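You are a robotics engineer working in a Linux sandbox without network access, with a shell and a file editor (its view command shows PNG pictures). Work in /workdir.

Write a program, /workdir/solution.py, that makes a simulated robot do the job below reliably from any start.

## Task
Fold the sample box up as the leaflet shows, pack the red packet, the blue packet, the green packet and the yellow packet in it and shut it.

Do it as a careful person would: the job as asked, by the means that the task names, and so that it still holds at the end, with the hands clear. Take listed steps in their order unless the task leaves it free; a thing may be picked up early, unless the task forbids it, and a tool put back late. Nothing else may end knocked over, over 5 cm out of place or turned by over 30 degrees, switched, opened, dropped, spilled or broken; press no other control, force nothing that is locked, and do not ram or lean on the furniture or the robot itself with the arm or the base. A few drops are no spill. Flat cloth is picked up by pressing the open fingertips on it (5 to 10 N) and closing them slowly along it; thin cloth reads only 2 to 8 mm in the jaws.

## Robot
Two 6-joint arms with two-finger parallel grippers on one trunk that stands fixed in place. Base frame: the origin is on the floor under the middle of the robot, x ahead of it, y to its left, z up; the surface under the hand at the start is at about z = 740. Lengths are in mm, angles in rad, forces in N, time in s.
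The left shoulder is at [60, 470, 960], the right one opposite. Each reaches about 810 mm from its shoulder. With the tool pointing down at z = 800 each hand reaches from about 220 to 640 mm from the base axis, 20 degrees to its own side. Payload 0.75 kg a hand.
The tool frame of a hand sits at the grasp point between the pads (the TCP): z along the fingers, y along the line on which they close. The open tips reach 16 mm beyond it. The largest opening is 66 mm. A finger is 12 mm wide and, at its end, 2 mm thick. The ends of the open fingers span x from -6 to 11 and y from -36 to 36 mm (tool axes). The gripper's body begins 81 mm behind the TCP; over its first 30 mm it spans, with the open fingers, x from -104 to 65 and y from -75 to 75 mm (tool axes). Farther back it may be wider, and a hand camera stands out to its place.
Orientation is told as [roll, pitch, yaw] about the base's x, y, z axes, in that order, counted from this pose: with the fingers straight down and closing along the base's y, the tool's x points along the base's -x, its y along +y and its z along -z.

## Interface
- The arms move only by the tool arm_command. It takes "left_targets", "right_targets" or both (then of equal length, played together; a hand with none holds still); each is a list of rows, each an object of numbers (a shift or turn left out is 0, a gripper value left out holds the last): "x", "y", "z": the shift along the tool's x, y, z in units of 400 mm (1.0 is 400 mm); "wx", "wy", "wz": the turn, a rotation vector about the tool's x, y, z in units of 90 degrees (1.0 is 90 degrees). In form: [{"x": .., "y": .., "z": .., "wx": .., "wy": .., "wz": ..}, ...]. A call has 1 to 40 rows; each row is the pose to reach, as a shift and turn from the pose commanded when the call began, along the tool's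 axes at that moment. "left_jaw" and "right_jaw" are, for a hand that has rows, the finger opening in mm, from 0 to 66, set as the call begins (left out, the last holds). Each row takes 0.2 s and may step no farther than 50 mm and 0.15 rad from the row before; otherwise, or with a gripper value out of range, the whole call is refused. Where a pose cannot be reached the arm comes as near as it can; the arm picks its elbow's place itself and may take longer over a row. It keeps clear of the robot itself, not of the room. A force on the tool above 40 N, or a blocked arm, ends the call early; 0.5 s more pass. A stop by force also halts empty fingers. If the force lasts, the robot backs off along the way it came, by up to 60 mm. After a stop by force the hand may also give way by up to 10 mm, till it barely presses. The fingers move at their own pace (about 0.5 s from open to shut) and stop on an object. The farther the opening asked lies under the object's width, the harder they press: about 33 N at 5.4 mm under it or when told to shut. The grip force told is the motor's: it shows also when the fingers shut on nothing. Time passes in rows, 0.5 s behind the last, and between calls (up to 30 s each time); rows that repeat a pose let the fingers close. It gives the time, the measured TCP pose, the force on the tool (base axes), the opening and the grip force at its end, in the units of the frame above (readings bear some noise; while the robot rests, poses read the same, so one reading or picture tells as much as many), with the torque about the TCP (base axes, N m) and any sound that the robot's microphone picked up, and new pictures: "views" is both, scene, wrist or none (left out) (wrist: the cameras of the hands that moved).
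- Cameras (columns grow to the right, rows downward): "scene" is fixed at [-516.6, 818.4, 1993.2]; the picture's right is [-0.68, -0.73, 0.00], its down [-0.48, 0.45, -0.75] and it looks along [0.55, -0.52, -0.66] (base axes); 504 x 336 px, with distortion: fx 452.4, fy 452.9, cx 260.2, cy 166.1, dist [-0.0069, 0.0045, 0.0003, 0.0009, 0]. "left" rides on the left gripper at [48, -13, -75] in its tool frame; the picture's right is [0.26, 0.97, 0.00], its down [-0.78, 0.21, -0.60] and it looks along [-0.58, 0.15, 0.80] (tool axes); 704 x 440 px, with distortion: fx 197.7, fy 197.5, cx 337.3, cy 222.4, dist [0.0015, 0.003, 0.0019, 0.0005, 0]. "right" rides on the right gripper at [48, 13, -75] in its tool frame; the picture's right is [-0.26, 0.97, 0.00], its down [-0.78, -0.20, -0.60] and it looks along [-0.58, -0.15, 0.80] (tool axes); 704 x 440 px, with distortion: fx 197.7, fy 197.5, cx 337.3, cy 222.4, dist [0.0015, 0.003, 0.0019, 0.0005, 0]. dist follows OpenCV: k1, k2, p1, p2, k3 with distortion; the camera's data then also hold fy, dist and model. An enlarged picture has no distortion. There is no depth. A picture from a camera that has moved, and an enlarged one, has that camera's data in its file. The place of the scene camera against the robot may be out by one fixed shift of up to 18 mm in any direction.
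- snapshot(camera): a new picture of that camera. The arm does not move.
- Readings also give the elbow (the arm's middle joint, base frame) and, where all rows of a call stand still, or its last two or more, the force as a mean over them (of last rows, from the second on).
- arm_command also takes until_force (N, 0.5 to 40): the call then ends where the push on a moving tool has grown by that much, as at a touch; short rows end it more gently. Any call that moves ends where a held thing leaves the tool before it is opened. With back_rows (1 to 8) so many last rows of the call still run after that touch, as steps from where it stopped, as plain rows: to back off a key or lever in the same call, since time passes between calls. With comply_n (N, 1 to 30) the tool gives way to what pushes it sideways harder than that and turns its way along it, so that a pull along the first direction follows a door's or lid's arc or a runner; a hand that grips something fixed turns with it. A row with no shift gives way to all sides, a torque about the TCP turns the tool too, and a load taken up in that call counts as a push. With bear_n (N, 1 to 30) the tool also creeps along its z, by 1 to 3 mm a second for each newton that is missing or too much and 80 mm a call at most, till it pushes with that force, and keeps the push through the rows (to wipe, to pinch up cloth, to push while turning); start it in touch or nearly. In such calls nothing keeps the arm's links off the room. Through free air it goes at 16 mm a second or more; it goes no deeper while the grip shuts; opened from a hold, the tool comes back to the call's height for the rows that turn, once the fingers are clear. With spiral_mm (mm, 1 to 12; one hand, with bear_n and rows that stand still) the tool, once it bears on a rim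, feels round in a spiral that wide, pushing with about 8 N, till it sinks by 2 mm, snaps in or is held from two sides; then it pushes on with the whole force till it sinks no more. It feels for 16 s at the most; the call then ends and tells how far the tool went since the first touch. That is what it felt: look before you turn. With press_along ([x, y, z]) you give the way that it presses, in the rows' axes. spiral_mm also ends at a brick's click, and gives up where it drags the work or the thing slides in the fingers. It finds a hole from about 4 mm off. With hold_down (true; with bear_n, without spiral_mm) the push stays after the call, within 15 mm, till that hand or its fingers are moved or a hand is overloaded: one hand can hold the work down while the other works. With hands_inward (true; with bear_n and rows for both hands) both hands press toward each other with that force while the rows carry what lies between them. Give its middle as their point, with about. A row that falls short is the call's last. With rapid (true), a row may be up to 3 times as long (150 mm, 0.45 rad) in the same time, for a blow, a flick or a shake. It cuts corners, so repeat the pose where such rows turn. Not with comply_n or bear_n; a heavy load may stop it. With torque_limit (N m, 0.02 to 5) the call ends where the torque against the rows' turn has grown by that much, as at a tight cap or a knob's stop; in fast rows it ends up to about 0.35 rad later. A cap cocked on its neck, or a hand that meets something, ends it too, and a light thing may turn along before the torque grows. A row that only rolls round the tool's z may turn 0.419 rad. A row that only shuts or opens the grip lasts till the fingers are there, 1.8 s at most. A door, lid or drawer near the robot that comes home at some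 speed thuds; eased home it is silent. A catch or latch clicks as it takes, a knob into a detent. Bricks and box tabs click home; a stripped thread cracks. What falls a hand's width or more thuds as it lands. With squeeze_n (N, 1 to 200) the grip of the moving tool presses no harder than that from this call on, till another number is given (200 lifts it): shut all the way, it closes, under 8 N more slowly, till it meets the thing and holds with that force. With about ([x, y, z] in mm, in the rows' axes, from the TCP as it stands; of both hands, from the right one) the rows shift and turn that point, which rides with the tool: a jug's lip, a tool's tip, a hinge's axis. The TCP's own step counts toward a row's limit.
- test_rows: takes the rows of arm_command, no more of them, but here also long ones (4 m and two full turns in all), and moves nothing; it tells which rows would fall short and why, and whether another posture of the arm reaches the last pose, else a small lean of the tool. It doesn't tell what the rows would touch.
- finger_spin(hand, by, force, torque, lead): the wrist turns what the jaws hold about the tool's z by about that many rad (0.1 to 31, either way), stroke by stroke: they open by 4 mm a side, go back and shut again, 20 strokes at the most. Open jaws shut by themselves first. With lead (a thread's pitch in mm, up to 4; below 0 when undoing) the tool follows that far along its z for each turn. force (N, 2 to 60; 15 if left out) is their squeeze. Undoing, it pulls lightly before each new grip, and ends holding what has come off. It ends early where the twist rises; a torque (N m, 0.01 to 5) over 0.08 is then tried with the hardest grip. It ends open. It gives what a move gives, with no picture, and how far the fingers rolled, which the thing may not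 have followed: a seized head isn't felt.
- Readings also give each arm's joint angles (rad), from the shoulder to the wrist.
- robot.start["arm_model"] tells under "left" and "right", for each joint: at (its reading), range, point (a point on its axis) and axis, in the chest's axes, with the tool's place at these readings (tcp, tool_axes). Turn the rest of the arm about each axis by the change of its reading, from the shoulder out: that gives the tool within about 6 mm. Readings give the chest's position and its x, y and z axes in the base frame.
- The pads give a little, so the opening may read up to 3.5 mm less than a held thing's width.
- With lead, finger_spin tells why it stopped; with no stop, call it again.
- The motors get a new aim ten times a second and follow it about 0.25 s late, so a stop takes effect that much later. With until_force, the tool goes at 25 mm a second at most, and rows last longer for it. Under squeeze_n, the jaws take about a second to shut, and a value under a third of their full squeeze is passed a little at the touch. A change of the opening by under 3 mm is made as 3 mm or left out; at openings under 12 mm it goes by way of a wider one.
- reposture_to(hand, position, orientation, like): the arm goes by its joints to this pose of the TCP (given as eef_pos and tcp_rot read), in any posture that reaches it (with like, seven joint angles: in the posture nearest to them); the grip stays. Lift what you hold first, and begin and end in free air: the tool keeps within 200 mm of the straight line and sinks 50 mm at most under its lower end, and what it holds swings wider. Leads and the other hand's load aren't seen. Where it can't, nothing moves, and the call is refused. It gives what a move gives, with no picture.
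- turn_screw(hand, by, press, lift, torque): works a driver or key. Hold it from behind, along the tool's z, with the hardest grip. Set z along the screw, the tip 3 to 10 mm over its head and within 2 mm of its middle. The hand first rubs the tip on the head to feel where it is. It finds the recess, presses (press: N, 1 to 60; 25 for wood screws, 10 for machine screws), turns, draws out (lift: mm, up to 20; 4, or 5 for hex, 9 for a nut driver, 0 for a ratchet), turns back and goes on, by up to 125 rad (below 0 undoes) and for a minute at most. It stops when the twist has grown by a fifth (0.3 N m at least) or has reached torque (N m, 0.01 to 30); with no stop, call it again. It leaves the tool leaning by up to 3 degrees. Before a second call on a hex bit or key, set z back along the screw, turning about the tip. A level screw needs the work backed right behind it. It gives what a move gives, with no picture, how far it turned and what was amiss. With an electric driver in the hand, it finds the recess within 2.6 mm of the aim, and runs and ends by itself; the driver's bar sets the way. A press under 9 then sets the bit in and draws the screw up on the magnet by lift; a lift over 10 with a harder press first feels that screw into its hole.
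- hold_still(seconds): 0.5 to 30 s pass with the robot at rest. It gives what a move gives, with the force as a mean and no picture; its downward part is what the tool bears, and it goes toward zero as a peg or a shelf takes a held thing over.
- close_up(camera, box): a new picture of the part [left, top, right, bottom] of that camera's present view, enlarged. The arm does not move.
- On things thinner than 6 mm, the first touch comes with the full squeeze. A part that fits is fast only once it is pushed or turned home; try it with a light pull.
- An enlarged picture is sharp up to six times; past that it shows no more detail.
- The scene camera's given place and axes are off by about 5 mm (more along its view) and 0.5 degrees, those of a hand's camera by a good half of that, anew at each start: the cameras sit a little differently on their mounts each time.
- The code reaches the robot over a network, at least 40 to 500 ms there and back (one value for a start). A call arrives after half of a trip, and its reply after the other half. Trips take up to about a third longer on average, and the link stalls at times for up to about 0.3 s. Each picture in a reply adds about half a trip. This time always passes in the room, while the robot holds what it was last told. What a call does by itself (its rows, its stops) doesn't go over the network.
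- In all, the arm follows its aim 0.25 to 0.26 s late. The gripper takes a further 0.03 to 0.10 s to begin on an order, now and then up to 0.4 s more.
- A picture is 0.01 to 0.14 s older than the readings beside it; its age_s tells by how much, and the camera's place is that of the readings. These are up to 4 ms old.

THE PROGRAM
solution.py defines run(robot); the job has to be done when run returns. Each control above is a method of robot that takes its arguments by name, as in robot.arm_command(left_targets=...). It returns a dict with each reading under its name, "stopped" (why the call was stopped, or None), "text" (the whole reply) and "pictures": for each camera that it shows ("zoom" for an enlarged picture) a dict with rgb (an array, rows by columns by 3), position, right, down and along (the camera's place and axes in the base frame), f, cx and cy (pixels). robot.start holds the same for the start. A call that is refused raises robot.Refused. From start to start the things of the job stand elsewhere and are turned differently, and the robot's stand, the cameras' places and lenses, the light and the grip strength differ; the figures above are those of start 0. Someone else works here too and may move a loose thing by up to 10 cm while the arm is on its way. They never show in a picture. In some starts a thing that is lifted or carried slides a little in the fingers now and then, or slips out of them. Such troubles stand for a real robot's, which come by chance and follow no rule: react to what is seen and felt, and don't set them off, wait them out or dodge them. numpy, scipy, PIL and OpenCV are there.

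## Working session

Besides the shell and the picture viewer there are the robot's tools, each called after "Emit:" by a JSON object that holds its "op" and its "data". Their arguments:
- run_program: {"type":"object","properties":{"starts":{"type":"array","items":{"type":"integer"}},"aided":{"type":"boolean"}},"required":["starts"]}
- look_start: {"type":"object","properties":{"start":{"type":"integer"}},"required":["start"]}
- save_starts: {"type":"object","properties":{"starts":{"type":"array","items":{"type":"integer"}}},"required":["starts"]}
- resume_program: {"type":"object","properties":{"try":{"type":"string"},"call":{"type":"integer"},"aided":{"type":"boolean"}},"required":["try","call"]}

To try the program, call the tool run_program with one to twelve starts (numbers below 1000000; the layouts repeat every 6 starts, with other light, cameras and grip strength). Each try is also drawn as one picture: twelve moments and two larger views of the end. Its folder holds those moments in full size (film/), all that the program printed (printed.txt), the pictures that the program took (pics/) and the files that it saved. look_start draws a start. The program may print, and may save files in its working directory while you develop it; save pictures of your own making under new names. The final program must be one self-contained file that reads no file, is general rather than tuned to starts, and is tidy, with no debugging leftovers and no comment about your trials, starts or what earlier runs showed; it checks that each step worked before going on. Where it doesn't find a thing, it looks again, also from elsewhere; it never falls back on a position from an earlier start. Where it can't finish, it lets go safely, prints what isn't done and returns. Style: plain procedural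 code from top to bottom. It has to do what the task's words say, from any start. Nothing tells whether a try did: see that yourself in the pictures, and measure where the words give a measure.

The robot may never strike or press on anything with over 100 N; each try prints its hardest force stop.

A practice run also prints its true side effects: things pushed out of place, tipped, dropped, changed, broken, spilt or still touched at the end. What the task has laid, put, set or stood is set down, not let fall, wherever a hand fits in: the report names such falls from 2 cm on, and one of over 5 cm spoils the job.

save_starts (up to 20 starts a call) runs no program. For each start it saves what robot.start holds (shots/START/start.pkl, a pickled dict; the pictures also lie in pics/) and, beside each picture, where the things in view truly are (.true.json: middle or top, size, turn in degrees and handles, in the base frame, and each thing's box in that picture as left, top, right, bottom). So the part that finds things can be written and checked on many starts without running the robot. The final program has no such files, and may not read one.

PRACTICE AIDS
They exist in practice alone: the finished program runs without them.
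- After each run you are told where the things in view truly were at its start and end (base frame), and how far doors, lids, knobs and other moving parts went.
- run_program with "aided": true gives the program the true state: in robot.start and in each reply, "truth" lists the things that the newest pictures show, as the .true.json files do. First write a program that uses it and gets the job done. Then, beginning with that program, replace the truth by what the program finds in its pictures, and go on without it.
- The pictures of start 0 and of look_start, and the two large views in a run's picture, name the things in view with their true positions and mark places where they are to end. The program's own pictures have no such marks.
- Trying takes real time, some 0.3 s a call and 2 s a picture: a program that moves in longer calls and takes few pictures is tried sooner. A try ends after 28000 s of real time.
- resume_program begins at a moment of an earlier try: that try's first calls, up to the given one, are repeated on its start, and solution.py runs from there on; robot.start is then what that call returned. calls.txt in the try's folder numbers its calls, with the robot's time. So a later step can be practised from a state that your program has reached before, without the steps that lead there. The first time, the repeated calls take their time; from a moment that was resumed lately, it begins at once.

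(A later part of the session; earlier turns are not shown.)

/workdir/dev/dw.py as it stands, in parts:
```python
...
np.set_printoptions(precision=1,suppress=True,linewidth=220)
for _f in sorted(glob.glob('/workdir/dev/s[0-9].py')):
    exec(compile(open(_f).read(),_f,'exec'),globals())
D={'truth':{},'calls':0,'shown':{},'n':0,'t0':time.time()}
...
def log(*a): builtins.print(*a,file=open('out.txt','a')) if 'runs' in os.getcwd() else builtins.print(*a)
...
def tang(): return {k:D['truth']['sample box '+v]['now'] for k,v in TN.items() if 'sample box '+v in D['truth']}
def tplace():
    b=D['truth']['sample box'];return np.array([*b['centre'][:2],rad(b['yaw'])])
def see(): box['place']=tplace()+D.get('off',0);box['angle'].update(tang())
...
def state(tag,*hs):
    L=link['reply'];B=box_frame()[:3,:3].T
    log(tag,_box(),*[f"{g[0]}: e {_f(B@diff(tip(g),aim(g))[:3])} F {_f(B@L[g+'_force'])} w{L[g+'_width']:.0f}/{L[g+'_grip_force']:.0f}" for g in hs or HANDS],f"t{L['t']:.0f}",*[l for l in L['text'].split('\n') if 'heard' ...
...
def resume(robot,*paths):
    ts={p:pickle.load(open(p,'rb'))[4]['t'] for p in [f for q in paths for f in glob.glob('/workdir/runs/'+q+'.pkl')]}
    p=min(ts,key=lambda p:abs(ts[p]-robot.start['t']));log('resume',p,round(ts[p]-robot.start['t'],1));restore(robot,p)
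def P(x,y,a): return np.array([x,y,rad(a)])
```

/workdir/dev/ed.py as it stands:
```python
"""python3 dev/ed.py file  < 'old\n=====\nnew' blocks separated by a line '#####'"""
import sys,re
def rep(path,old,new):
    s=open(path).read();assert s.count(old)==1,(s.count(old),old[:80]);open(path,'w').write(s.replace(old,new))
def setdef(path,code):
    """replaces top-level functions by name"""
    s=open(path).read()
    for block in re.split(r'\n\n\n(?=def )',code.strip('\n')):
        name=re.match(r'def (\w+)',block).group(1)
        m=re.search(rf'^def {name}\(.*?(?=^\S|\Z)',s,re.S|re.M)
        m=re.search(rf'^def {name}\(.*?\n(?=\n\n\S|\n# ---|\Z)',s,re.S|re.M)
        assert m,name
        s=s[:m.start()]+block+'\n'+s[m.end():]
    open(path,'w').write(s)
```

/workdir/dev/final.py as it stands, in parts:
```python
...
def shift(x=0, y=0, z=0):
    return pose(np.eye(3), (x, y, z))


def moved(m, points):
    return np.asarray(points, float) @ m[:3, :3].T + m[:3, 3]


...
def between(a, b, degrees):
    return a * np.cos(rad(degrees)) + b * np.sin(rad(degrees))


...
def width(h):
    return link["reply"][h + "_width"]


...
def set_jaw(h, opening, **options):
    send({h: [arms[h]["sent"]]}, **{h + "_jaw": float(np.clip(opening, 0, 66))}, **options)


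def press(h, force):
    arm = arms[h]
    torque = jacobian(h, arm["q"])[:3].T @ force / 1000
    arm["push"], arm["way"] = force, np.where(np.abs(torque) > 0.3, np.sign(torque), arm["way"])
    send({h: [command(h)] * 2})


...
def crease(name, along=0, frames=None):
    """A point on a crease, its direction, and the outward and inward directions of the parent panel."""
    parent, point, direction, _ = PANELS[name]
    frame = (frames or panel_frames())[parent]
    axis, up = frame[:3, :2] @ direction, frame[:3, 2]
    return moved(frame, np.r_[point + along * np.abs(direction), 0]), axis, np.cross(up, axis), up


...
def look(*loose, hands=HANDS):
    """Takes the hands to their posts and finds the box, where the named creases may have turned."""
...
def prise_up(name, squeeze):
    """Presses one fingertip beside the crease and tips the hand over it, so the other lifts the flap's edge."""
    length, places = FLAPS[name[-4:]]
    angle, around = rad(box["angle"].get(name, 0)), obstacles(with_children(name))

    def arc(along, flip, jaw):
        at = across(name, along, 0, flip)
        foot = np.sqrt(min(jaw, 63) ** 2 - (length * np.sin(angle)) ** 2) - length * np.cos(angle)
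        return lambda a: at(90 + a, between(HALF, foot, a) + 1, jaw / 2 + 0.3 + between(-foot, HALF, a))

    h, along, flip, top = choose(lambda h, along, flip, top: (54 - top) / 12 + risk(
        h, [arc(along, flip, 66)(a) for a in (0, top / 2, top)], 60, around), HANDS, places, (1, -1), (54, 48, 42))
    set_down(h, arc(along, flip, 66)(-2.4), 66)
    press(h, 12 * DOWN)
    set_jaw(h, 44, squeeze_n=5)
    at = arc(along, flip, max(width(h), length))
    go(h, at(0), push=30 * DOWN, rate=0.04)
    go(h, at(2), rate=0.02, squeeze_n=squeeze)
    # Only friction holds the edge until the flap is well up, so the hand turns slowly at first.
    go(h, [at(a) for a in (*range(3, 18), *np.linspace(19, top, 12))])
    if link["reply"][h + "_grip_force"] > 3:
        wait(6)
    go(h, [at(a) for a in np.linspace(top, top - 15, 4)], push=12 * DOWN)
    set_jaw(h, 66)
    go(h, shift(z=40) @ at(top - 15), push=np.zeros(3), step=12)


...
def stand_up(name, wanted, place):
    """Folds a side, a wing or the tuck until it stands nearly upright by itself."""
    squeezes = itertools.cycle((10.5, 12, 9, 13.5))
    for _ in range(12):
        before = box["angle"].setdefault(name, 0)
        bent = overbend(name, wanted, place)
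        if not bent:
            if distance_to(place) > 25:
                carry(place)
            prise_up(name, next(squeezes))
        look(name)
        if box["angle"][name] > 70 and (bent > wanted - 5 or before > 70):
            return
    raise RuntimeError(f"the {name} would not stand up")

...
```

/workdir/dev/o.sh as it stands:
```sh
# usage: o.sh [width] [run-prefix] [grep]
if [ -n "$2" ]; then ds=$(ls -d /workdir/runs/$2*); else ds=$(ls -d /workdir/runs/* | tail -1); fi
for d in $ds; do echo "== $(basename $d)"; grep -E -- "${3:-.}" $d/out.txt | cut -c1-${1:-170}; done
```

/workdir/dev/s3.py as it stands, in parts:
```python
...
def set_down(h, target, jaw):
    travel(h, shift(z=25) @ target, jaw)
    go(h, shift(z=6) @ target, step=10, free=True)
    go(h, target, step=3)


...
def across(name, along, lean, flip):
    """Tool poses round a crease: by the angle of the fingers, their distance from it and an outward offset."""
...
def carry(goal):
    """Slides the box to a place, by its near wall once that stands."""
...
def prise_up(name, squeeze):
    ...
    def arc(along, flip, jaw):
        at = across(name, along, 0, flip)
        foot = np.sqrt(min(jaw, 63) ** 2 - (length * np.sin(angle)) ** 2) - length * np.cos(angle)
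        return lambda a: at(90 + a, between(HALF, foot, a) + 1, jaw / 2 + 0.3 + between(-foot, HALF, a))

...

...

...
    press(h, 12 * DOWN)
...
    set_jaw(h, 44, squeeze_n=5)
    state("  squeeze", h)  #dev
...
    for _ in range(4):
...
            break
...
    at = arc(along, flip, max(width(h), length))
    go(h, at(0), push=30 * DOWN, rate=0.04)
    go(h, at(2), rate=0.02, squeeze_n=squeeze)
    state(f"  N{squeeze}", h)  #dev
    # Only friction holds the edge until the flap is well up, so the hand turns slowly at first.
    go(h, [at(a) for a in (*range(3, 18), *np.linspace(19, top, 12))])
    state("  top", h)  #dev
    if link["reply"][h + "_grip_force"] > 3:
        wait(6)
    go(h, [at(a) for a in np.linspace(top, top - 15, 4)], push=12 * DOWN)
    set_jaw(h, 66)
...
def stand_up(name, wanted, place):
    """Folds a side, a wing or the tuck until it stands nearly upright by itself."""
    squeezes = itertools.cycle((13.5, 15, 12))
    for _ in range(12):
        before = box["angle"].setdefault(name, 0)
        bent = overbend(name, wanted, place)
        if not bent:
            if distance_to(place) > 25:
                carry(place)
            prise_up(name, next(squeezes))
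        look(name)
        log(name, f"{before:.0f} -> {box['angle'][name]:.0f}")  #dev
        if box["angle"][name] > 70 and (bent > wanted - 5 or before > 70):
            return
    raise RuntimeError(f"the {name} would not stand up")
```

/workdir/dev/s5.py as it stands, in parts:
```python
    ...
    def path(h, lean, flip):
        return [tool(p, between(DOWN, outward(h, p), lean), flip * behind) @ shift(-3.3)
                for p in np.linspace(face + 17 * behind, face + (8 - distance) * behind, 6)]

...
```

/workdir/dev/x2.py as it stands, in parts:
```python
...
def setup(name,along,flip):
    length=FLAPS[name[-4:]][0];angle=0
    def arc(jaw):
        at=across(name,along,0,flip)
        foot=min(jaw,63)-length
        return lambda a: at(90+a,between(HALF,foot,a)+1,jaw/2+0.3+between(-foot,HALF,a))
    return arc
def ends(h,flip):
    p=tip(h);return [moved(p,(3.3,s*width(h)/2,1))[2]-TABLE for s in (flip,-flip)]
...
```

Emit:
{"op": "resume_program", "data": {"try": "090_start49", "call": 533, "aided": true}}

```text
start 49: the program ran to its end; ended at 1510 s after 79 calls; force stops 0; side effects: none; picture: runs/093_start49/film.png
truly, at the start (base frame, mm): sample box middle [414.0, 0.0, 741.0], turned 2.0 degrees; red packet middle [400.0, -215.0, 753.0], turned 3.0 degrees; sample box inside top [413.0, 2.0, 743.0], turned 2.0 degrees; blue packet middle [336.0, -303.0, 753.0], turned 5.0 degrees; green packet middle [517.0, -230.0, 753.0], turned -2.0 degrees; yellow packet middle [477.0, -335.0, 753.0], turned 14.0 degrees; sample box left side middle [287.0, -4.0, 741.0], turned to 0.0 degrees (shut 90.0, open 0.0); sample box left back ear middle [283.0, 102.0, 741.0], turned to 0.0 degrees (shut 90.0, open 0.0);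 sample box inner wall middle [419.0, -162.0, 741.0], turned to -0.0 degrees (shut 90.0, open 0.0); sample box left front ear middle [291.0, -111.0, 741.0], turned to -0.0 degrees (shut 90.0, open 0.0); sample box wall top middle [418.0, -135.0, 741.0], turned to -0.0 degrees (shut 90.0, open 0.0); sample box back wall middle [410.0, 107.0, 741.0], turned to -0.0 degrees (shut 90.0, open 0.0); sample box front wall middle [417.0, -106.0, 741.0], turned to -0.0 degrees (shut 90.0, open 0.0); sample box left lid wing middle [290.0, 208.0, 741.0], turned to 0.0 degrees (shut 90.0, open 0.0); sample box lid middle [406.0, 209.0, 741.0], turned to 0.0 degrees (shut 90.0, open 0.0); sample box right side middle [540.0, 5.0, 741.0], turned to 0.0 degrees (shut 90.0, open 0.0)
truly, at the end (base frame, mm): sample box middle [459.0, 11.0, 742.0], turned 16.0 degrees; red packet middle [400.0, -215.0, 753.0], turned 3.0 degrees; sample box inside top [459.0, 12.0, 743.0], turned 16.0 degrees; blue packet middle [336.0, -303.0, 753.0], turned 5.0 degrees; green packet middle [517.0, -230.0, 753.0], turned -2.0 degrees; yellow packet middle [477.0, -335.0, 753.0], turned 14.0 degrees; sample box lid flap middle [377.0, 305.0, 743.0], turned to 2.8 degrees (shut 90.0, open 0.0); sample box left lid wing middle [308.0, 188.0, 761.0], turned to 85.5 degrees (shut 90.0, open 0.0); sample box lid middle [403.0, 211.0, 741.0], turned to 0.0 degrees (shut 90.0, open 0.0); sample box right lid wing middle [497.0, 241.0, 761.0], turned to 85.9 degrees (shut 90.0, open 0.0); sample box back wall middle [431.0, 113.0, 742.0], turned to -0.0 degrees (shut 90.0, open 0.0); sample box left back ear middle [367.0, 70.0, 766.0], turned to 82.4 degrees (shut 90.0, open 0.0); sample box right back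 ear middle [509.0, 111.0, 767.0], turned to 79.5 degrees (shut 90.0, open 0.0); sample box left side middle [362.0, -17.0, 767.0], turned to 90.4 degrees (shut 90.0, open 0.0); sample box wall top middle [481.0, -65.0, 792.0], turned to 89.5 degrees (shut 90.0, open 0.0); sample box front wall middle [482.0, -68.0, 767.0], turned to 89.4 degrees (shut 90.0, open 0.0)
truly, parts that move: sample box left side turns from 90 (shut) to 0 (open) degrees: 0 at the start, 0 to 90.4 on the way, 90.4 at the end; sample box left back ear turns from 90 (shut) to 0 (open) degrees: 0 at the start, 0 to 82.7 on the way, 82.4 at the end; sample box inner wall turns from 90 (shut) to 0 (open) degrees: -0 at the start, -0 to 89.7 on the way, 89.7 at the end; sample box left front ear turns from 90 (shut) to 0 (open) degrees: -0 at the start, -0 to -0 on the way, -0 at the end; sample box wall top turns from 90 (shut) to 0 (open) degrees: -0 at the start, -0 to 89.5 on the way, 89.5 at the end; sample box back wall turns from 90 (shut) to 0 (open) degrees: -0 at the start, -0 to -0 on the way, -0 at the end; sample box front wall turns from 90 (shut) to 0 (open) degrees: -0 at the start, -0 to 89.4 on the way, 89.4 at the end; sample box left lid wing turns from 90 (shut) to 0 (open) degrees: 0 at the start, 0 to 85.6 on the way, 85.5 at the end
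```

```bash
cd /workdir && sh dev/o.sh 220 093
```

```text
== 093_start49
resume /workdir/runs/090_start49/ck_10.pkl -0.2
look err 0.3,0.0,0.2 nbe-3 front-2 top-8 inner+8 | 0.0 |  box 465,-2,15 c535 t1388 r2 cpu1
tilt-1.2 N19 P30 ends -0.0/1.4 -0.0/1.4 w60 0:2 2:6 4:8/w59/17 6:11/w59/16 8:0/w44/1
   rest 0.1
tilt-1.2 N15 P30 ends 0.2/1.4 0.2/1.5 w59 0:2 2:5 4:1/w46/2
   rest 0.1
tilt-1.8 N19 P30 ends -0.7/1.4 -0.3/1.5 w60 0:3 2:6 4:8/w59/18 6:11/w59/17 8:0/w45/1
   rest 0.1
tilt-1.8 N15 P30 ends -0.8/1.4 -0.5/1.5 w60 0:3 2:6 4:9/w59/14 6:12/w59/13 8:14/w59/13 10:0/w46/0
   rest 0.1
tilt-3.1 N7 P30 ends -1.4/2.3 -1.4/1.5 w61 0:1 2:0 4:0/w45/2
   rest 0.2
tilt-3.1 N8.5 P30 ends -1.6/1.8 -1.4/1.5 w57 0:4 2:7 4:10/w57/8 6:12/w57/8 8:15/w57/7 10:18/w56/7 12:3/w45/0
   rest 2.8
```

```bash
cd /workdir && cat > /tmp/e.py <<'EOF'
import sys;sys.path.insert(0,'/workdir/dev')
from ed import *
p='/workdir/dev/s3.py'
rep(p,'''    set_down(h, arc(along, flip, 66)(-2.4), 66)
    press(h, 12 * DOWN)
    set_jaw(h, 44, squeeze_n=5)
    state("  squeeze", h)  #dev
    at = arc(along, flip, max(width(h), length))
''','''
    def outer_height():
        return moved(tip(h), (3.3, flip * width(h) / 2, 1))[2]

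    # The edge slips off unless the outer fingertip takes it right down at the table, so it feels for that first.
    set_down(h, shift(z=3) @ arc(along, flip, 66)(-5), 66)
    press(h, 12 * DOWN)
    table, tilt = outer_height(), -1.7
    go(h, arc(along, flip, 66)(tilt), rest=1)
    set_jaw(h, 44, squeeze_n=5)
    state("  squeeze", h)  #dev
    span = width(h)
    for _ in range(4):
        gap = outer_height() - table
        log(f"  gap {gap:.2f} tilt {tilt:.2f} w {width(h):.1f}")  #dev
        if gap < 0.15 or width(h) < span - 2.5:
            break
        tilt -= min(gap, 1) + 0.1
        go(h, arc(along, flip, max(span, length))(tilt), rest=2)
    at = arc(along, flip, max(width(h), length))
''')
rep(p,"itertools.cycle((10.5, 12, 9, 13.5))","itertools.cycle((13.5, 15, 12))")
EOF
python3 /tmp/e.py && cat > solution.py <<'EOF'
import sys;sys.path.insert(0,'/workdir/dev')
from dw import *
@guarded
def run(robot):
    resume(robot,'090_start4[89]/ck_[0-9][0-9]');w=P(472,0,15)
    for i,(n,a) in enumerate((('far wing',147),('near wing',147),('tuck',143))):
        if i+8>=D['step']: carry(w);stand_up(n,a,w)
EOF
grep "checkpoint 0[89]" runs/090_start4[89]/out.txt
```

```text
runs/090_start48/out.txt:checkpoint 08 call 276 t752
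runs/090_start48/out.txt:checkpoint 09 call 327 t877
runs/090_start49/out.txt:checkpoint 08 call 354 t880
runs/090_start49/out.txt:checkpoint 09 call 407 t1013
```

Emit:
{"op": "resume_program", "data": {"try": "090_start49", "call": 533, "aided": true}}

```text
start 49: the program ran to its end; ended at 1861 s after 198 calls; force stops 0; side effects: none; picture: runs/094_start49/film.png
truly, at the start (base frame, mm): sample box middle [414.0, 0.0, 741.0], turned 2.0 degrees; red packet middle [400.0, -215.0, 753.0], turned 3.0 degrees; sample box inside top [413.0, 2.0, 743.0], turned 2.0 degrees; blue packet middle [336.0, -303.0, 753.0], turned 5.0 degrees; green packet middle [517.0, -230.0, 753.0], turned -2.0 degrees; yellow packet middle [477.0, -335.0, 753.0], turned 14.0 degrees; sample box left side middle [287.0, -4.0, 741.0], turned to 0.0 degrees (shut 90.0, open 0.0); sample box left back ear middle [283.0, 102.0, 741.0], turned to 0.0 degrees (shut 90.0, open 0.0); sample box inner wall middle [419.0, -162.0, 741.0], turned to -0.0 degrees (shut 90.0, open 0.0); sample box left front ear middle [291.0, -111.0, 741.0], turned to -0.0 degrees (shut 90.0, open 0.0); sample box wall top middle [418.0, -135.0, 741.0], turned to -0.0 degrees (shut 90.0, open 0.0); sample box back wall middle [410.0, 107.0, 741.0], turned to -0.0 degrees (shut 90.0, open 0.0); sample box front wall middle [417.0, -106.0, 741.0], turned to -0.0 degrees (shut 90.0, open 0.0); sample box left lid wing middle [290.0, 208.0, 741.0], turned to 0.0 degrees (shut 90.0, open 0.0); sample box lid middle [406.0, 209.0, 741.0], turned to 0.0 degrees (shut 90.0, open 0.0); sample box right side middle [540.0, 5.0, 741.0], turned to 0.0 degrees (shut 90.0, open 0.0)
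truly, at the end (base frame, mm): sample box middle [467.0, 0.0, 741.0], turned 15.0 degrees; red packet middle [400.0, -215.0, 753.0], turned 3.0 degrees; sample box inside top [467.0, 2.0, 743.0], turned 15.0 degrees; blue packet middle [336.0, -303.0, 753.0], turned 5.0 degrees; green packet middle [517.0, -230.0, 753.0], turned -2.0 degrees; yellow packet middle [477.0, -335.0, 753.0], turned 14.0 degrees; sample box lid flap middle [394.0, 277.0, 762.0], turned to 84.0 degrees (shut 90.0, open 0.0); sample box wall top middle [487.0, -76.0, 792.0], turned to 89.4 degrees (shut 90.0, open 0.0); sample box front wall middle [488.0, -79.0, 767.0], turned to 89.4 degrees (shut 90.0, open 0.0); sample box inner wall middle [486.0, -72.0, 767.0], turned to 89.7 degrees (shut 90.0, open 0.0); sample box left lid wing middle [318.0, 179.0, 761.0], turned to 85.4 degrees (shut 90.0, open 0.0); sample box right lid wing middle [508.0, 230.0, 761.0], turned to 85.8 degrees (shut 90.0, open 0.0); sample box lid middle [414.0, 201.0, 741.0], turned to -0.0 degrees (shut 90.0, open 0.0); sample box left side middle [369.0, -26.0, 767.0], turned to 90.2 degrees (shut 90.0, open 0.0); sample box right side middle [566.0, 26.0, 767.0], turned to 89.2 degrees (shut 90.0, open 0.0); sample box back wall middle [440.0, 103.0, 741.0], turned to 0.0 degrees (shut 90.0, open 0.0)
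truly, parts that move: sample box left side turns from 90 (shut) to 0 (open) degrees: 0 at the start, 0 to 90.4 on the way, 90.2 at the end; sample box left back ear turns from 90 (shut) to 0 (open) degrees: 0 at the start, 0 to 82.7 on the way, 82.2 at the end; sample box inner wall turns from 90 (shut) to 0 (open) degrees: -0 at the start, -0 to 89.7 on the way, 89.7 at the end; sample box left front ear turns from 90 (shut) to 0 (open) degrees: -0 at the start, -0 to -0 on the way, -0 at the end; sample box wall top turns from 90 (shut) to 0 (open) degrees: -0 at the start, -0 to 89.5 on the way, 89.4 at the end; sample box back wall turns from 90 (shut) to 0 (open) degrees: -0 at the start, -0.1 to -0 on the way, 0 at the end; sample box front wall turns from 90 (shut) to 0 (open) degrees: -0 at the start, -0 to 89.4 on the way, 89.4 at the end; sample box left lid wing turns from 90 (shut) to 0 (open) degrees: 0 at the start, 0 to 85.6 on the way, 85.4 at the end
```

```bash
cd /workdir && sh dev/o.sh 130 094 'gap|squeeze|N1|top|->|Err' | head -30
```

```text
== 094_start49
  squeeze  box 465,-1,15 l: e -2,1,-3 F -1,2,8 w59/7 t1406
  gap 1.67 tilt -1.70 w 59.1
  gap 0.95 tilt -2.80 w 53.4
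  N13.5 tuck=6 box 465,-1,15 l: e -2,0,-3 F -2,1,19 w53/11 t1410
  top tuck=0 box 465,0,15 l: e -2,-3,-6 F -1,2,20 w42/0 t1416
look err -0.0,-0.3,0.2 nbe-3 front-2 top-8 inner+8 | 0.0 |  box 467,-2,15 c549 t1428 r34 cpu1
tuck 0 -> -1
  squeeze  box 467,-1,15 l: e -3,0,-2 F -3,2,9 w59/6 t1447
  gap 2.29 tilt -1.70 w 58.8
  gap 1.03 tilt -2.80 w 51.0
  N15 tuck=1 box 467,-2,15 l: e -3,-1,-3 F -1,1,21 w44/1 t1450
  top  box 467,-2,15 l: e -3,-1,-6 F -3,3,22 w42/0 t1456
look err -0.5,0.4,0.4 nbe-3 front-2 top-8 inner+8 | 0.0 |  box 471,-6,15 c565 t1469 r64 cpu2
tuck -1 -> -0
  squeeze  box 471,-5,15 l: e -2,-0,-3 F -2,2,11 w60/7 t1484
  gap 1.66 tilt -1.70 w 60.1
  gap 0.68 tilt -2.80 w 54.6
  N12 tuck=6 box 471,-5,15 l: e -2,-1,-3 F -3,2,24 w54/12 t1488
  top tuck=0 box 470,-4,15 l: e -2,-4,-7 F 0,-0,21 w42/0 t1494
look err -0.5,-0.4,0.4 nbe-3 front-2 top-8 inner+8 | 0.0 |  box 473,-6,15 c581 t1504 r94 cpu2
tuck -0 -> -1
  squeeze  box 472,-6,15 l: e -2,1,-3 F -1,2,9 w59/6 t1522
  gap 1.81 tilt -1.70 w 59.0
  gap 1.08 tilt -2.80 w 49.7
  N13.5 tuck=5 box 473,-6,15 l: e -2,0,-3 F -2,2,21 w48/11 t1527
  top tuck=0 box 473,-6,15 l: e -2,-1,-5 F -3,3,23 w41/0 t1533
look err -0.3,-0.5,0.5 nbe-3 front-2 top-8 inner+8 tuck-2 | 0.0 |  box 476,-9,15 c597 t1545 r125 cpu3
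tuck -1 -> -1
  squeeze  box 476,-8,15 l: e -2,1,-3 F -2,3,10 w58/6 t1563
```

```bash
cd /workdir && cat > /tmp/e.py <<'EOF'
import sys;sys.path.insert(0,'/workdir/dev')
from ed import *
p='/workdir/dev/s3.py'
rep(p,'''    go(h, arc(along, flip, 66)(tilt), rest=1)
    set_jaw''','''    go(h, arc(along, flip, 66)(tilt), push=30 * DOWN, rate=0.03, rest=1)
    set_jaw''')
rep(p,'''    for _ in range(4):
        gap =''','''    for _ in range(5):
        gap =''')
rep(p,'''    go(h, at(0), push=30 * DOWN, rate=0.04)
''','''    go(h, at(0), rate=0.04)
''')
EOF
python3 /tmp/e.py
```

```text
(no output)
```

Emit:
{"op": "resume_program", "data": {"try": "090_start49", "call": 533, "aided": true}}

```text
start 49: the program ran to its end; ended at 1658 s after 110 calls; force stops 0; side effects: none; picture: runs/095_start49/film.png
truly, at the start (base frame, mm): sample box middle [414.0, 0.0, 741.0], turned 2.0 degrees; red packet middle [400.0, -215.0, 753.0], turned 3.0 degrees; sample box inside top [413.0, 2.0, 743.0], turned 2.0 degrees; blue packet middle [336.0, -303.0, 753.0], turned 5.0 degrees; green packet middle [517.0, -230.0, 753.0], turned -2.0 degrees; yellow packet middle [477.0, -335.0, 753.0], turned 14.0 degrees; sample box left side middle [287.0, -4.0, 741.0], turned to 0.0 degrees (shut 90.0, open 0.0); sample box left back ear middle [283.0, 102.0, 741.0], turned to 0.0 degrees (shut 90.0, open 0.0); sample box inner wall middle [419.0, -162.0, 741.0], turned to -0.0 degrees (shut 90.0, open 0.0); sample box left front ear middle [291.0, -111.0, 741.0], turned to -0.0 degrees (shut 90.0, open 0.0); sample box wall top middle [418.0, -135.0, 741.0], turned to -0.0 degrees (shut 90.0, open 0.0); sample box back wall middle [410.0, 107.0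, 741.0], turned to -0.0 degrees (shut 90.0, open 0.0); sample box front wall middle [417.0, -106.0, 741.0], turned to -0.0 degrees (shut 90.0, open 0.0); sample box left lid wing middle [290.0, 208.0, 741.0], turned to 0.0 degrees (shut 90.0, open 0.0); sample box lid middle [406.0, 209.0, 741.0], turned to 0.0 degrees (shut 90.0, open 0.0); sample box right side middle [540.0, 5.0, 741.0], turned to 0.0 degrees (shut 90.0, open 0.0)
truly, at the end (base frame, mm): sample box middle [469.0, 1.0, 741.0], turned 15.0 degrees; red packet middle [400.0, -215.0, 753.0], turned 3.0 degrees; sample box inside top [469.0, 3.0, 743.0], turned 15.0 degrees; blue packet middle [336.0, -303.0, 753.0], turned 5.0 degrees; green packet middle [517.0, -230.0, 753.0], turned -2.0 degrees; yellow packet middle [477.0, -335.0, 753.0], turned 14.0 degrees; sample box lid flap middle [394.0, 278.0, 762.0], turned to 84.7 degrees (shut 90.0, open 0.0); sample box wall top middle [490.0, -74.0, 792.0], turned to 89.5 degrees (shut 90.0, open 0.0); sample box front wall middle [491.0, -78.0, 767.0], turned to 89.4 degrees (shut 90.0, open 0.0); sample box left lid wing middle [319.0, 180.0, 761.0], turned to 85.5 degrees (shut 90.0, open 0.0); sample box right lid wing middle [509.0, 231.0, 761.0], turned to 85.8 degrees (shut 90.0, open 0.0); sample box inner wall middle [489.0, -71.0, 767.0], turned to 89.7 degrees (shut 90.0, open 0.0); sample box lid middle [415.0, 202.0, 741.0], turned to 0.0 degrees (shut 90.0, open 0.0); sample box left side middle [371.0, -25.0, 767.0], turned to 90.4 degrees (shut 90.0, open 0.0); sample box back wall middle [441.0, 104.0, 741.0], turned to -0.0 degrees (shut 90.0, open 0.0); sample box right back ear middle [519.0, 101.0, 767.0], turned to 79.5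 degrees (shut 90.0, open 0.0)
truly, parts that move: sample box left side turns from 90 (shut) to 0 (open) degrees: 0 at the start, 0 to 90.4 on the way, 90.4 at the end; sample box left back ear turns from 90 (shut) to 0 (open) degrees: 0 at the start, 0 to 82.7 on the way, 82.4 at the end; sample box inner wall turns from 90 (shut) to 0 (open) degrees: -0 at the start, -0 to 89.7 on the way, 89.7 at the end; sample box left front ear turns from 90 (shut) to 0 (open) degrees: -0 at the start, -0 to -0 on the way, -0 at the end; sample box wall top turns from 90 (shut) to 0 (open) degrees: -0 at the start, -0 to 89.5 on the way, 89.5 at the end; sample box back wall turns from 90 (shut) to 0 (open) degrees: -0 at the start, -0 to -0 on the way, -0 at the end; sample box front wall turns from 90 (shut) to 0 (open) degrees: -0 at the start, -0 to 89.4 on the way, 89.4 at the end; sample box left lid wing turns from 90 (shut) to 0 (open) degrees: 0 at the start, 0 to 85.6 on the way, 85.5 at the end
```

```bash
cd /workdir && sh dev/o.sh 130 095 'gap|squeeze|N1|  top|->|Err' | head -30
```

```text
== 095_start49
  squeeze  box 465,-2,15 l: e -2,-0,-3 F -3,2,23 w59/7 t1406
  gap 1.22 tilt -1.70 w 59.1
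  gap 0.48 tilt -2.80 w 55.4
  N13.5 tuck=6 box 465,-2,15 l: e -2,-1,-3 F -2,2,22 w55/12 t1410
  top tuck=0 box 465,-1,15 l: e -2,-4,-6 F -1,0,20 w42/0 t1416
tuck 0 -> 0
  squeeze  box 467,-2,15 l: e -2,-0,-2 F -2,2,23 w59/6 t1447
  gap 1.79 tilt -1.70 w 59.0
  gap 0.50 tilt -2.80 w 59.1
  gap 0.06 tilt -3.40 w 54.9
  N15 tuck=6 box 467,-2,15 l: e -2,-1,-3 F -2,2,22 w54/14 t1452
  top tuck=0 box 466,-1,15 l: e -2,-3,-6 F -2,1,20 w43/0 t1458
tuck 0 -> 0
  squeeze  box 468,-2,15 l: e -2,-1,-2 F -1,1,22 w60/7 t1488
  gap 1.54 tilt -1.70 w 59.8
  gap 0.03 tilt -2.80 w 59.1
  N12 tuck=6 box 468,-1,15 l: e -2,-1,-3 F -3,1,23 w59/12 t1492
  top tuck=1 box 467,0,15 l: e -2,-4,-7 F -1,-0,20 w44/0 t1498
tuck 0 -> 1
  squeeze  box 468,-1,15 l: e -2,-1,-2 F -2,3,23 w60/7 t1528
  gap 1.09 tilt -1.70 w 60.1
  gap -0.09 tilt -2.80 w 59.7
  N13.5 tuck=7 box 468,-1,15 l: e -2,-1,-2 F -3,2,24 w59/11 t1531
  top tuck=21 box 471,-6,15 l: e -2,6,-7 F -4,8,21 w41/0 t1538
tuck 1 -> 21
tuck 21 -> 31
tuck 31 -> 65
tuck 65 -> 87
```

```bash
cd /workdir && cat >> dev/x2.py <<'EOF'
def prise2(name,h,along,flip,tilt,squeeze,plan,force=30,first=12):
    arc=setup(name,along,flip);set_down(h,arc(66)(tilt),66);press(h,first*DOWN)
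    e0=ends(h,flip);set_jaw(h,44,squeeze_n=5);e1=ends(h,flip);w=width(h);at=arc(max(w,42));out=[]
    go(h,at(0),push=force*DOWN,rate=0.04);out.append(f"0:{tang()[name]:.1f}")
    go(h,at(2),rate=0.02,squeeze_n=squeeze);out.append(f"2:{tang()[name]:.1f}")
    for rows in plan:
        a=rows[-1];go(h,[at(x) for x in rows]);t=tang()[name];o,i=ends(h,flip)
        out.append(f"{a:.0f}:{t:.1f}/eng{1.5+41.5*np.sin(rad(t))-1.5*np.cos(rad(t))-o-1.4:.1f}/w{width(h):.0f}/{link['reply'][h+'_grip_force']:.0f}")
        if t<3: break
    log(f"tilt{tilt} N{squeeze} ends {e0[0]:.1f}/{e0[1]:.1f} {e1[0]:.1f}/{e1[1]:.1f} w{w:.0f}",*out)
    go(h,[at(x) for x in np.linspace(a,0,5)],push=10*DOWN);set_jaw(h,66);go(h,shift(z=30)@at(0),push=np.zeros(3),step=12);see();log('   rest',tang()[name])
EOF
cat > solution.py <<'EOF'
exec(open('/workdir/dev/x2.py').read())
@guarded
def run(robot):
    resume(robot,'090_start49/ck_10');carry(P(472,0,15));look();see()
    A=np.arange
    for tag,plan in (('steps to 7',[[3],[4],[5],[6],[7]]),('one move to 7',[A(3,7.1)]),('fast to 7',[[4.5,7]]),('one move to 14',[A(3,14.1)]),('one move to 14',[A(3,14.1)]),('slow to 14',[A(2.4,14.1,.4)]),('steps',[[a-1,a] for a in range(4,15,2)])):
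        log(tag);prise2('tuck','left',-60,1,-3.0,13,plan)
        if tang()['tuck']>1.5: break
EOF
```

```text
(no output)
```

Emit:
{"op": "resume_program", "data": {"try": "090_start49", "call": 533, "aided": true}}

```text
start 49: the program ran to its end; ended at 1491 s after 57 calls; force stops 0; side effects: none; picture: runs/096_start49/film.png
truly, at the start (base frame, mm): sample box middle [414.0, 0.0, 741.0], turned 2.0 degrees; red packet middle [400.0, -215.0, 753.0], turned 3.0 degrees; sample box inside top [413.0, 2.0, 743.0], turned 2.0 degrees; blue packet middle [336.0, -303.0, 753.0], turned 5.0 degrees; green packet middle [517.0, -230.0, 753.0], turned -2.0 degrees; yellow packet middle [477.0, -335.0, 753.0], turned 14.0 degrees; sample box left side middle [287.0, -4.0, 741.0], turned to 0.0 degrees (shut 90.0, open 0.0); sample box left back ear middle [283.0, 102.0, 741.0], turned to 0.0 degrees (shut 90.0, open 0.0); sample box inner wall middle [419.0, -162.0, 741.0], turned to -0.0 degrees (shut 90.0, open 0.0); sample box left front ear middle [291.0, -111.0, 741.0], turned to -0.0 degrees (shut 90.0, open 0.0); sample box wall top middle [418.0, -135.0, 741.0], turned to -0.0 degrees (shut 90.0, open 0.0); sample box back wall middle [410.0, 107.0, 741.0], turned to -0.0 degrees (shut 90.0, open 0.0); sample box front wall middle [417.0, -106.0, 741.0], turned to -0.0 degrees (shut 90.0, open 0.0); sample box left lid wing middle [290.0, 208.0, 741.0], turned to 0.0 degrees (shut 90.0, open 0.0); sample box lid middle [406.0, 209.0, 741.0], turned to 0.0 degrees (shut 90.0, open 0.0); sample box right side middle [540.0, 5.0, 741.0], turned to 0.0 degrees (shut 90.0, open 0.0)
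truly, at the end (base frame, mm): sample box middle [463.0, 4.0, 742.0], turned 15.0 degrees; red packet middle [400.0, -215.0, 753.0], turned 3.0 degrees; sample box inside top [462.0, 6.0, 743.0], turned 15.0 degrees; blue packet middle [336.0, -303.0, 753.0], turned 5.0 degrees; green packet middle [517.0, -230.0, 753.0], turned -2.0 degrees; yellow packet middle [477.0, -335.0, 753.0], turned 14.0 degrees; sample box lid flap middle [383.0, 299.0, 743.0], turned to 3.8 degrees (shut 90.0, open 0.0); sample box left lid wing middle [312.0, 182.0, 761.0], turned to 85.5 degrees (shut 90.0, open 0.0); sample box lid middle [408.0, 205.0, 741.0], turned to 0.0 degrees (shut 90.0, open 0.0); sample box right lid wing middle [503.0, 234.0, 761.0], turned to 85.9 degrees (shut 90.0, open 0.0); sample box back wall middle [435.0, 107.0, 742.0], turned to -0.0 degrees (shut 90.0, open 0.0); sample box left back ear middle [370.0, 64.0, 766.0], turned to 82.5 degrees (shut 90.0, open 0.0); sample box right back ear middle [513.0, 104.0, 767.0], turned to 79.6 degrees (shut 90.0, open 0.0); sample box left side middle [365.0, -22.0, 767.0], turned to 90.4 degrees (shut 90.0, open 0.0); sample box wall top middle [483.0, -72.0, 792.0], turned to 89.5 degrees (shut 90.0, open 0.0); sample box front wall middle [484.0, -75.0, 767.0], turned to 89.4 degrees (shut 90.0, open 0.0)
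truly, parts that move: sample box left side turns from 90 (shut) to 0 (open) degrees: 0 at the start, 0 to 90.4 on the way, 90.4 at the end; sample box left back ear turns from 90 (shut) to 0 (open) degrees: 0 at the start, 0 to 82.7 on the way, 82.5 at the end; sample box inner wall turns from 90 (shut) to 0 (open) degrees: -0 at the start, -0 to 89.7 on the way, 89.7 at the end; sample box left front ear turns from 90 (shut) to 0 (open) degrees: -0 at the start, -0 to -0 on the way, -0 at the end; sample box wall top turns from 90 (shut) to 0 (open) degrees: -0 at the start, -0 to 89.5 on the way, 89.5 at the end; sample box back wall turns from 90 (shut) to 0 (open) degrees: -0 at the start, -0 to -0 on the way, -0 at the end; sample box front wall turns from 90 (shut) to 0 (open) degrees: -0 at the start, -0 to 89.4 on the way, 89.4 at the end; sample box left lid wing turns from 90 (shut) to 0 (open) degrees: 0 at the start, 0 to 85.6 on the way, 85.5 at the end
```

```bash
cd /workdir && sh dev/o.sh 240 096
```

```text
== 096_start49
resume /workdir/runs/090_start49/ck_10.pkl -0.2
look err 0.3,0.0,0.2 nbe-3 top-8 inner+8 | 0.0 |  box 465,-2,15 c535 t1388 r2 cpu1
steps to 7
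tilt-3.0 N13 ends -1.5/1.8 -1.4/1.4 w62 0:0.0 2:0.1 3:0.1/eng-4.7/w44/1
   rest 0.1
one move to 7
tilt-3.0 N13 ends -1.4/1.9 -1.5/1.4 w61 0:3.1 2:5.4 7:0.2/eng-7.9/w44/1
   rest 0.2
fast to 7
tilt-3.0 N13 ends -1.4/1.9 -1.4/1.4 w62 0:2.2 2:1.2 7:1.2/eng-7.1/w45/0
   rest 0.1
one move to 14
tilt-3.0 N13 ends -1.5/1.9 -1.4/1.5 w62 0:0.0 2:0.1 14:0.1/eng-13.5/w44/0
   rest 0.1
one move to 14
tilt-3.0 N13 ends -1.4/2.0 -1.5/1.4 w61 0:1.8 2:4.0 14:19.9/eng-2.3/w56/11
   rest 3.8
```

```bash
cd /workdir && cat >> dev/x2.py <<'EOF'
def trial(name,h,along,flip,squeeze=13,level=True,per=1.0,force=30,lean=0,goal=14.3,jaw=66,tag=''):
    L=FLAPS[name[-4:]][0];see()
    def arc(j):
        at=across(name,along,lean,flip);foot=min(j,jaw-3)-L
        return lambda a: at(90+a,between(HALF,foot,a)+1,j/2+0.3+between(-foot,HALF,a))
    o=lambda:ends(h,flip)[0]
    set_down(h,shift(z=3)@arc(jaw)(-5),jaw);press(h,12*DOWN);table=o();tilt=-1.7 if level else -2.2
    go(h,arc(jaw)(tilt),push=force*DOWN,rate=0.03,rest=1);set_jaw(h,L+2,squeeze_n=5);span=width(h)
    for _ in range(5*level):
        gap=o()-table
        if gap<0.15 or width(h)<span-2.5: break
        tilt-=min(gap,1)+0.1;go(h,arc(max(span,L))(tilt),rest=2)
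    gap=o()-table;w=width(h);at=arc(max(w,L))
    def st():
        t=tang()[name];return f"{t:.1f}/{1.5+L*np.sin(rad(t))-1.5*np.cos(rad(t))-(o()-table):.1f}/w{width(h):.1f}/{link['reply'][h+'_grip_force']:.0f}"
    go(h,at(0),rate=0.04);out=[st()]
    go(h,at(2),rate=0.02,squeeze_n=squeeze);out.append(st())
    end=(goal*L/w)-2.8
    go(h,[at(x) for x in np.linspace(2,end,int(np.ceil((end-2)/per))+1)[1:]]);out.append(st());held=tang()[name]>9;low=None
    if held:
        for n in (10,8,7,6,5):
            if n<squeeze:
                go(h,at(end),rest=2,squeeze_n=n)
                if tang()[name]<9: break
                low=link['reply'][h+'_grip_force']
    log(f"{tag} N{squeeze} lev{level:d} per{per} P{force} gap{gap:.1f} w{span:.0f}>{w:.0f}",*out,'HELD' if held else 'slip',low)
    go(h,at(0),push=10*DOWN,rate=0.05);set_jaw(h,jaw);go(h,shift(z=30)@at(0),push=np.zeros(3),step=12)
    return held
EOF
cat > solution.py <<'EOF'
exec(open('/workdir/dev/x2.py').read())
@guarded
def run(robot):
    resume(robot,'090_start49/ck_10');carry(P(472,0,15));look();see()
    for rep in range(2):
        for kw in (dict(),dict(squeeze=9),dict(squeeze=18),dict(per=0.35),dict(per=2.5),dict(level=False),dict(level=False,squeeze=18),dict(force=20,squeeze=10)):
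            trial('tuck','left',-60,1,**kw)
            if tang()['tuck']>1.5: log('set',tang()['tuck']);return
EOF
```

```text
(no output)
```

Emit:
{"op": "resume_program", "data": {"try": "090_start49", "call": 533, "aided": true}}

```text
start 49: the program ran to its end; ended at 1815 s after 276 calls; force stops 0; side effects: none; picture: runs/097_start49/film.png
truly, at the start (base frame, mm): sample box middle [414.0, 0.0, 741.0], turned 2.0 degrees; red packet middle [400.0, -215.0, 753.0], turned 3.0 degrees; sample box inside top [413.0, 2.0, 743.0], turned 2.0 degrees; blue packet middle [336.0, -303.0, 753.0], turned 5.0 degrees; green packet middle [517.0, -230.0, 753.0], turned -2.0 degrees; yellow packet middle [477.0, -335.0, 753.0], turned 14.0 degrees; sample box left side middle [287.0, -4.0, 741.0], turned to 0.0 degrees (shut 90.0, open 0.0); sample box left back ear middle [283.0, 102.0, 741.0], turned to 0.0 degrees (shut 90.0, open 0.0); sample box inner wall middle [419.0, -162.0, 741.0], turned to -0.0 degrees (shut 90.0, open 0.0); sample box left front ear middle [291.0, -111.0, 741.0], turned to -0.0 degrees (shut 90.0, open 0.0); sample box wall top middle [418.0, -135.0, 741.0], turned to -0.0 degrees (shut 90.0, open 0.0); sample box back wall middle [410.0, 107.0, 741.0], turned to -0.0 degrees (shut 90.0, open 0.0); sample box front wall middle [417.0, -106.0, 741.0], turned to -0.0 degrees (shut 90.0, open 0.0); sample box left lid wing middle [290.0, 208.0, 741.0], turned to 0.0 degrees (shut 90.0, open 0.0); sample box lid middle [406.0, 209.0, 741.0], turned to 0.0 degrees (shut 90.0, open 0.0); sample box right side middle [540.0, 5.0, 741.0], turned to 0.0 degrees (shut 90.0, open 0.0)
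truly, at the end (base frame, mm): sample box middle [468.0, -7.0, 742.0], turned 16.0 degrees; red packet middle [400.0, -215.0, 753.0], turned 3.0 degrees; sample box inside top [468.0, -6.0, 743.0], turned 16.0 degrees; blue packet middle [336.0, -303.0, 753.0], turned 5.0 degrees; green packet middle [517.0, -230.0, 753.0], turned -2.0 degrees; yellow packet middle [477.0, -335.0, 753.0], turned 14.0 degrees; sample box lid flap middle [383.0, 286.0, 742.0], turned to 1.1 degrees (shut 90.0, open 0.0); sample box left lid wing middle [315.0, 168.0, 761.0], turned to 85.4 degrees (shut 90.0, open 0.0); sample box lid middle [410.0, 193.0, 741.0], turned to 0.0 degrees (shut 90.0, open 0.0); sample box right lid wing middle [504.0, 223.0, 761.0], turned to 85.8 degrees (shut 90.0, open 0.0); sample box back wall middle [439.0, 95.0, 742.0], turned to -0.0 degrees (shut 90.0, open 0.0); sample box left back ear middle [375.0, 51.0, 766.0], turned to 82.3 degrees (shut 90.0, open 0.0); sample box right back ear middle [516.0, 93.0, 767.0], turned to 79.4 degrees (shut 90.0, open 0.0); sample box wall top middle [490.0, -83.0, 792.0], turned to 89.4 degrees (shut 90.0, open 0.0); sample box left side middle [371.0, -36.0, 767.0], turned to 90.3 degrees (shut 90.0, open 0.0); sample box front wall middle [491.0, -86.0, 767.0], turned to 89.4 degrees (shut 90.0, open 0.0)
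truly, parts that move: sample box left side turns from 90 (shut) to 0 (open) degrees: 0 at the start, 0 to 90.4 on the way, 90.3 at the end; sample box left back ear turns from 90 (shut) to 0 (open) degrees: 0 at the start, 0 to 82.7 on the way, 82.3 at the end; sample box inner wall turns from 90 (shut) to 0 (open) degrees: -0 at the start, -0 to 89.7 on the way, 89.7 at the end; sample box left front ear turns from 90 (shut) to 0 (open) degrees: -0 at the start, -0 to -0 on the way, -0 at the end; sample box wall top turns from 90 (shut) to 0 (open) degrees: -0 at the start, -0 to 89.5 on the way, 89.4 at the end; sample box back wall turns from 90 (shut) to 0 (open) degrees: -0 at the start, -0 to -0 on the way, -0 at the end; sample box front wall turns from 90 (shut) to 0 (open) degrees: -0 at the start, -0 to 89.4 on the way, 89.4 at the end; sample box left lid wing turns from 90 (shut) to 0 (open) degrees: 0 at the start, 0 to 85.6 on the way, 85.4 at the end
```

```bash
cd /workdir && sh dev/o.sh 240 097
```

```text
== 097_start49
resume /workdir/runs/090_start49/ck_10.pkl -0.2
look err 0.3,0.0,0.2 nbe-3 front-2 top-8 inner+8 | 0.0 |  box 465,-2,15 c535 t1388 r2 cpu1
 N13 lev1 per1.0 P30 gap-0.0 w60>60 3.6/0.2/w59.5/6 6.3/0.2/w59.3/12 13.9/0.3/w58.8/12 HELD 6.5
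 N9 lev1 per1.0 P30 gap-0.1 w60>60 3.6/0.3/w59.5/4 6.7/0.1/w59.3/8 13.9/0.1/w58.8/7 HELD 6.7
 N18 lev1 per1.0 P30 gap0.1 w60>60 3.7/0.1/w59.5/7 6.6/0.2/w59.1/17 13.9/0.1/w58.8/16 HELD 7.1
 N13 lev1 per0.35 P30 gap-0.3 w60>60 3.1/0.3/w59.8/6 6.1/0.2/w59.5/11 13.7/0.2/w59.0/12 HELD 6.3
 N13 lev1 per2.5 P30 gap-0.0 w60>61 3.6/0.2/w60.5/6 6.5/0.1/w60.2/11 14.0/-0.0/w59.7/12 HELD 6.7
 N13 lev0 per1.0 P30 gap0.4 w61>61 3.9/0.8/w60.6/6 6.9/0.7/w60.3/12 14.5/0.7/w59.8/12 HELD 6.2
 N18 lev0 per1.0 P30 gap0.4 w60>60 3.9/0.7/w60.1/6 7.1/0.7/w59.5/17 14.3/0.7/w59.1/16 HELD 6.1
 N10 lev1 per1.0 P20 gap0.0 w60>59 3.6/-0.2/w58.6/3 6.3/-0.4/w58.2/8 0.1/-8.6/w47.3/1 slip None
 N13 lev1 per1.0 P30 gap-0.2 w60>58 3.3/-0.0/w58.2/3 6.3/-0.0/w58.0/12 14.2/-0.0/w57.5/11 HELD 6.3
 N9 lev1 per1.0 P30 gap0.1 w60>60 3.4/0.2/w59.8/6 6.4/-0.0/w59.5/9 0.1/-9.3/w56.9/0 slip None
 N18 lev1 per1.0 P30 gap-0.0 w61>62 3.3/0.1/w61.4/4 6.1/-0.1/w61.0/18 13.6/0.1/w60.5/15 HELD 6.3
 N13 lev1 per0.35 P30 gap-0.3 w60>57 3.6/0.3/w56.6/4 6.3/0.3/w56.2/11 13.9/0.0/w55.6/11 HELD 6.6
 N13 lev1 per2.5 P30 gap0.0 w59>59 4.0/0.1/w58.6/5 6.8/0.1/w58.2/12 14.5/-0.0/w57.7/12 HELD 6.2
 N13 lev0 per1.0 P30 gap0.3 w59>59 4.0/0.6/w59.1/7 6.5/0.5/w59.0/12 14.2/0.4/w58.5/12 HELD 5.9
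 N18 lev0 per1.0 P30 gap0.6 w60>60 3.1/-0.4/w59.5/6 5.7/-0.7/w59.0/17 13.1/-0.5/w58.5/16 HELD 6.6
 N10 lev1 per1.0 P20 gap-0.0 w60>53 4.2/0.1/w52.6/7 6.2/0.1/w52.5/9 14.8/0.0/w51.9/8 HELD 6.4
```

```bash
cd /workdir && cat >> dev/x2.py <<'EOF'
def lift(name,h,along,flip,plan,squeeze=13,force=30,inward=0,tag=''):
    L=FLAPS[name[-4:]][0];see();arc=setup(name,along,flip);o=lambda:ends(h,flip)[0];outw=crease(name)[2]
    set_down(h,shift(z=3)@arc(66)(-5),66);press(h,12*DOWN);table=o();tilt=-1.7
    go(h,arc(66)(tilt),push=force*DOWN,rate=0.03,rest=1);set_jaw(h,L+2,squeeze_n=5);span=width(h)
    for _ in range(5):
        gap=o()-table
        if gap<0.4 or width(h)<span-2.5: break
        tilt-=min(gap,1);go(h,arc(max(span,L))(tilt),rest=2)
    gap=o()-table;w=width(h);at=arc(max(w,L))
    def st(a):
        keep=box['place'];box['place']=tplace()+D['off'];pt=crease(name,along)[0];box['place']=keep
        foot=(pt-moved(tip(h),(3.3,-flip*width(h)/2,1)))@outw;F=link['reply'][h+'_force']
        return f"| {a:.0f}: {tang()[name]:.1f} w{width(h):.1f}/{link['reply'][h+'_grip_force']:.0f} foot{foot:.1f} F{np.dot(F,outw):.0f},{F[2]:.0f}"
    go(h,at(0),rate=0.04,push=force*DOWN-inward*outw);go(h,at(2),rate=0.02,squeeze_n=squeeze);out=[st(2)]
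    for rows,kw in plan:
        a=rows[-1];go(h,[at(x) for x in rows],**kw);out.append(st(a))
        if tang()[name]<5: break
    log(f"{tag} N{squeeze} gap{gap:.1f}",*out)
    go(h,[at(x) for x in np.linspace(a,max(a-15,0),4)],push=10*DOWN);set_jaw(h,66);go(h,shift(z=40)@at(max(a-15,0)),push=np.zeros(3),step=12)
    return tang()[name]
EOF
cat > solution.py <<'EOF'
exec(open('/workdir/dev/x2.py').read())
@guarded
def run(robot):
    resume(robot,'090_start49/ck_10');carry(P(472,0,15));look();see();A=np.arange
    rest=[(A(a+1,a+4.1),{}) for a in range(14,39,4)]
    for N in (10.5,10.5,13,13,16,16):
        r=lift('tuck','left',-60,1,[(A(3,14.1),{})]+rest,squeeze=N)
        if r>1.5: log('rest',r);break
EOF
```

```text
(no output)
```

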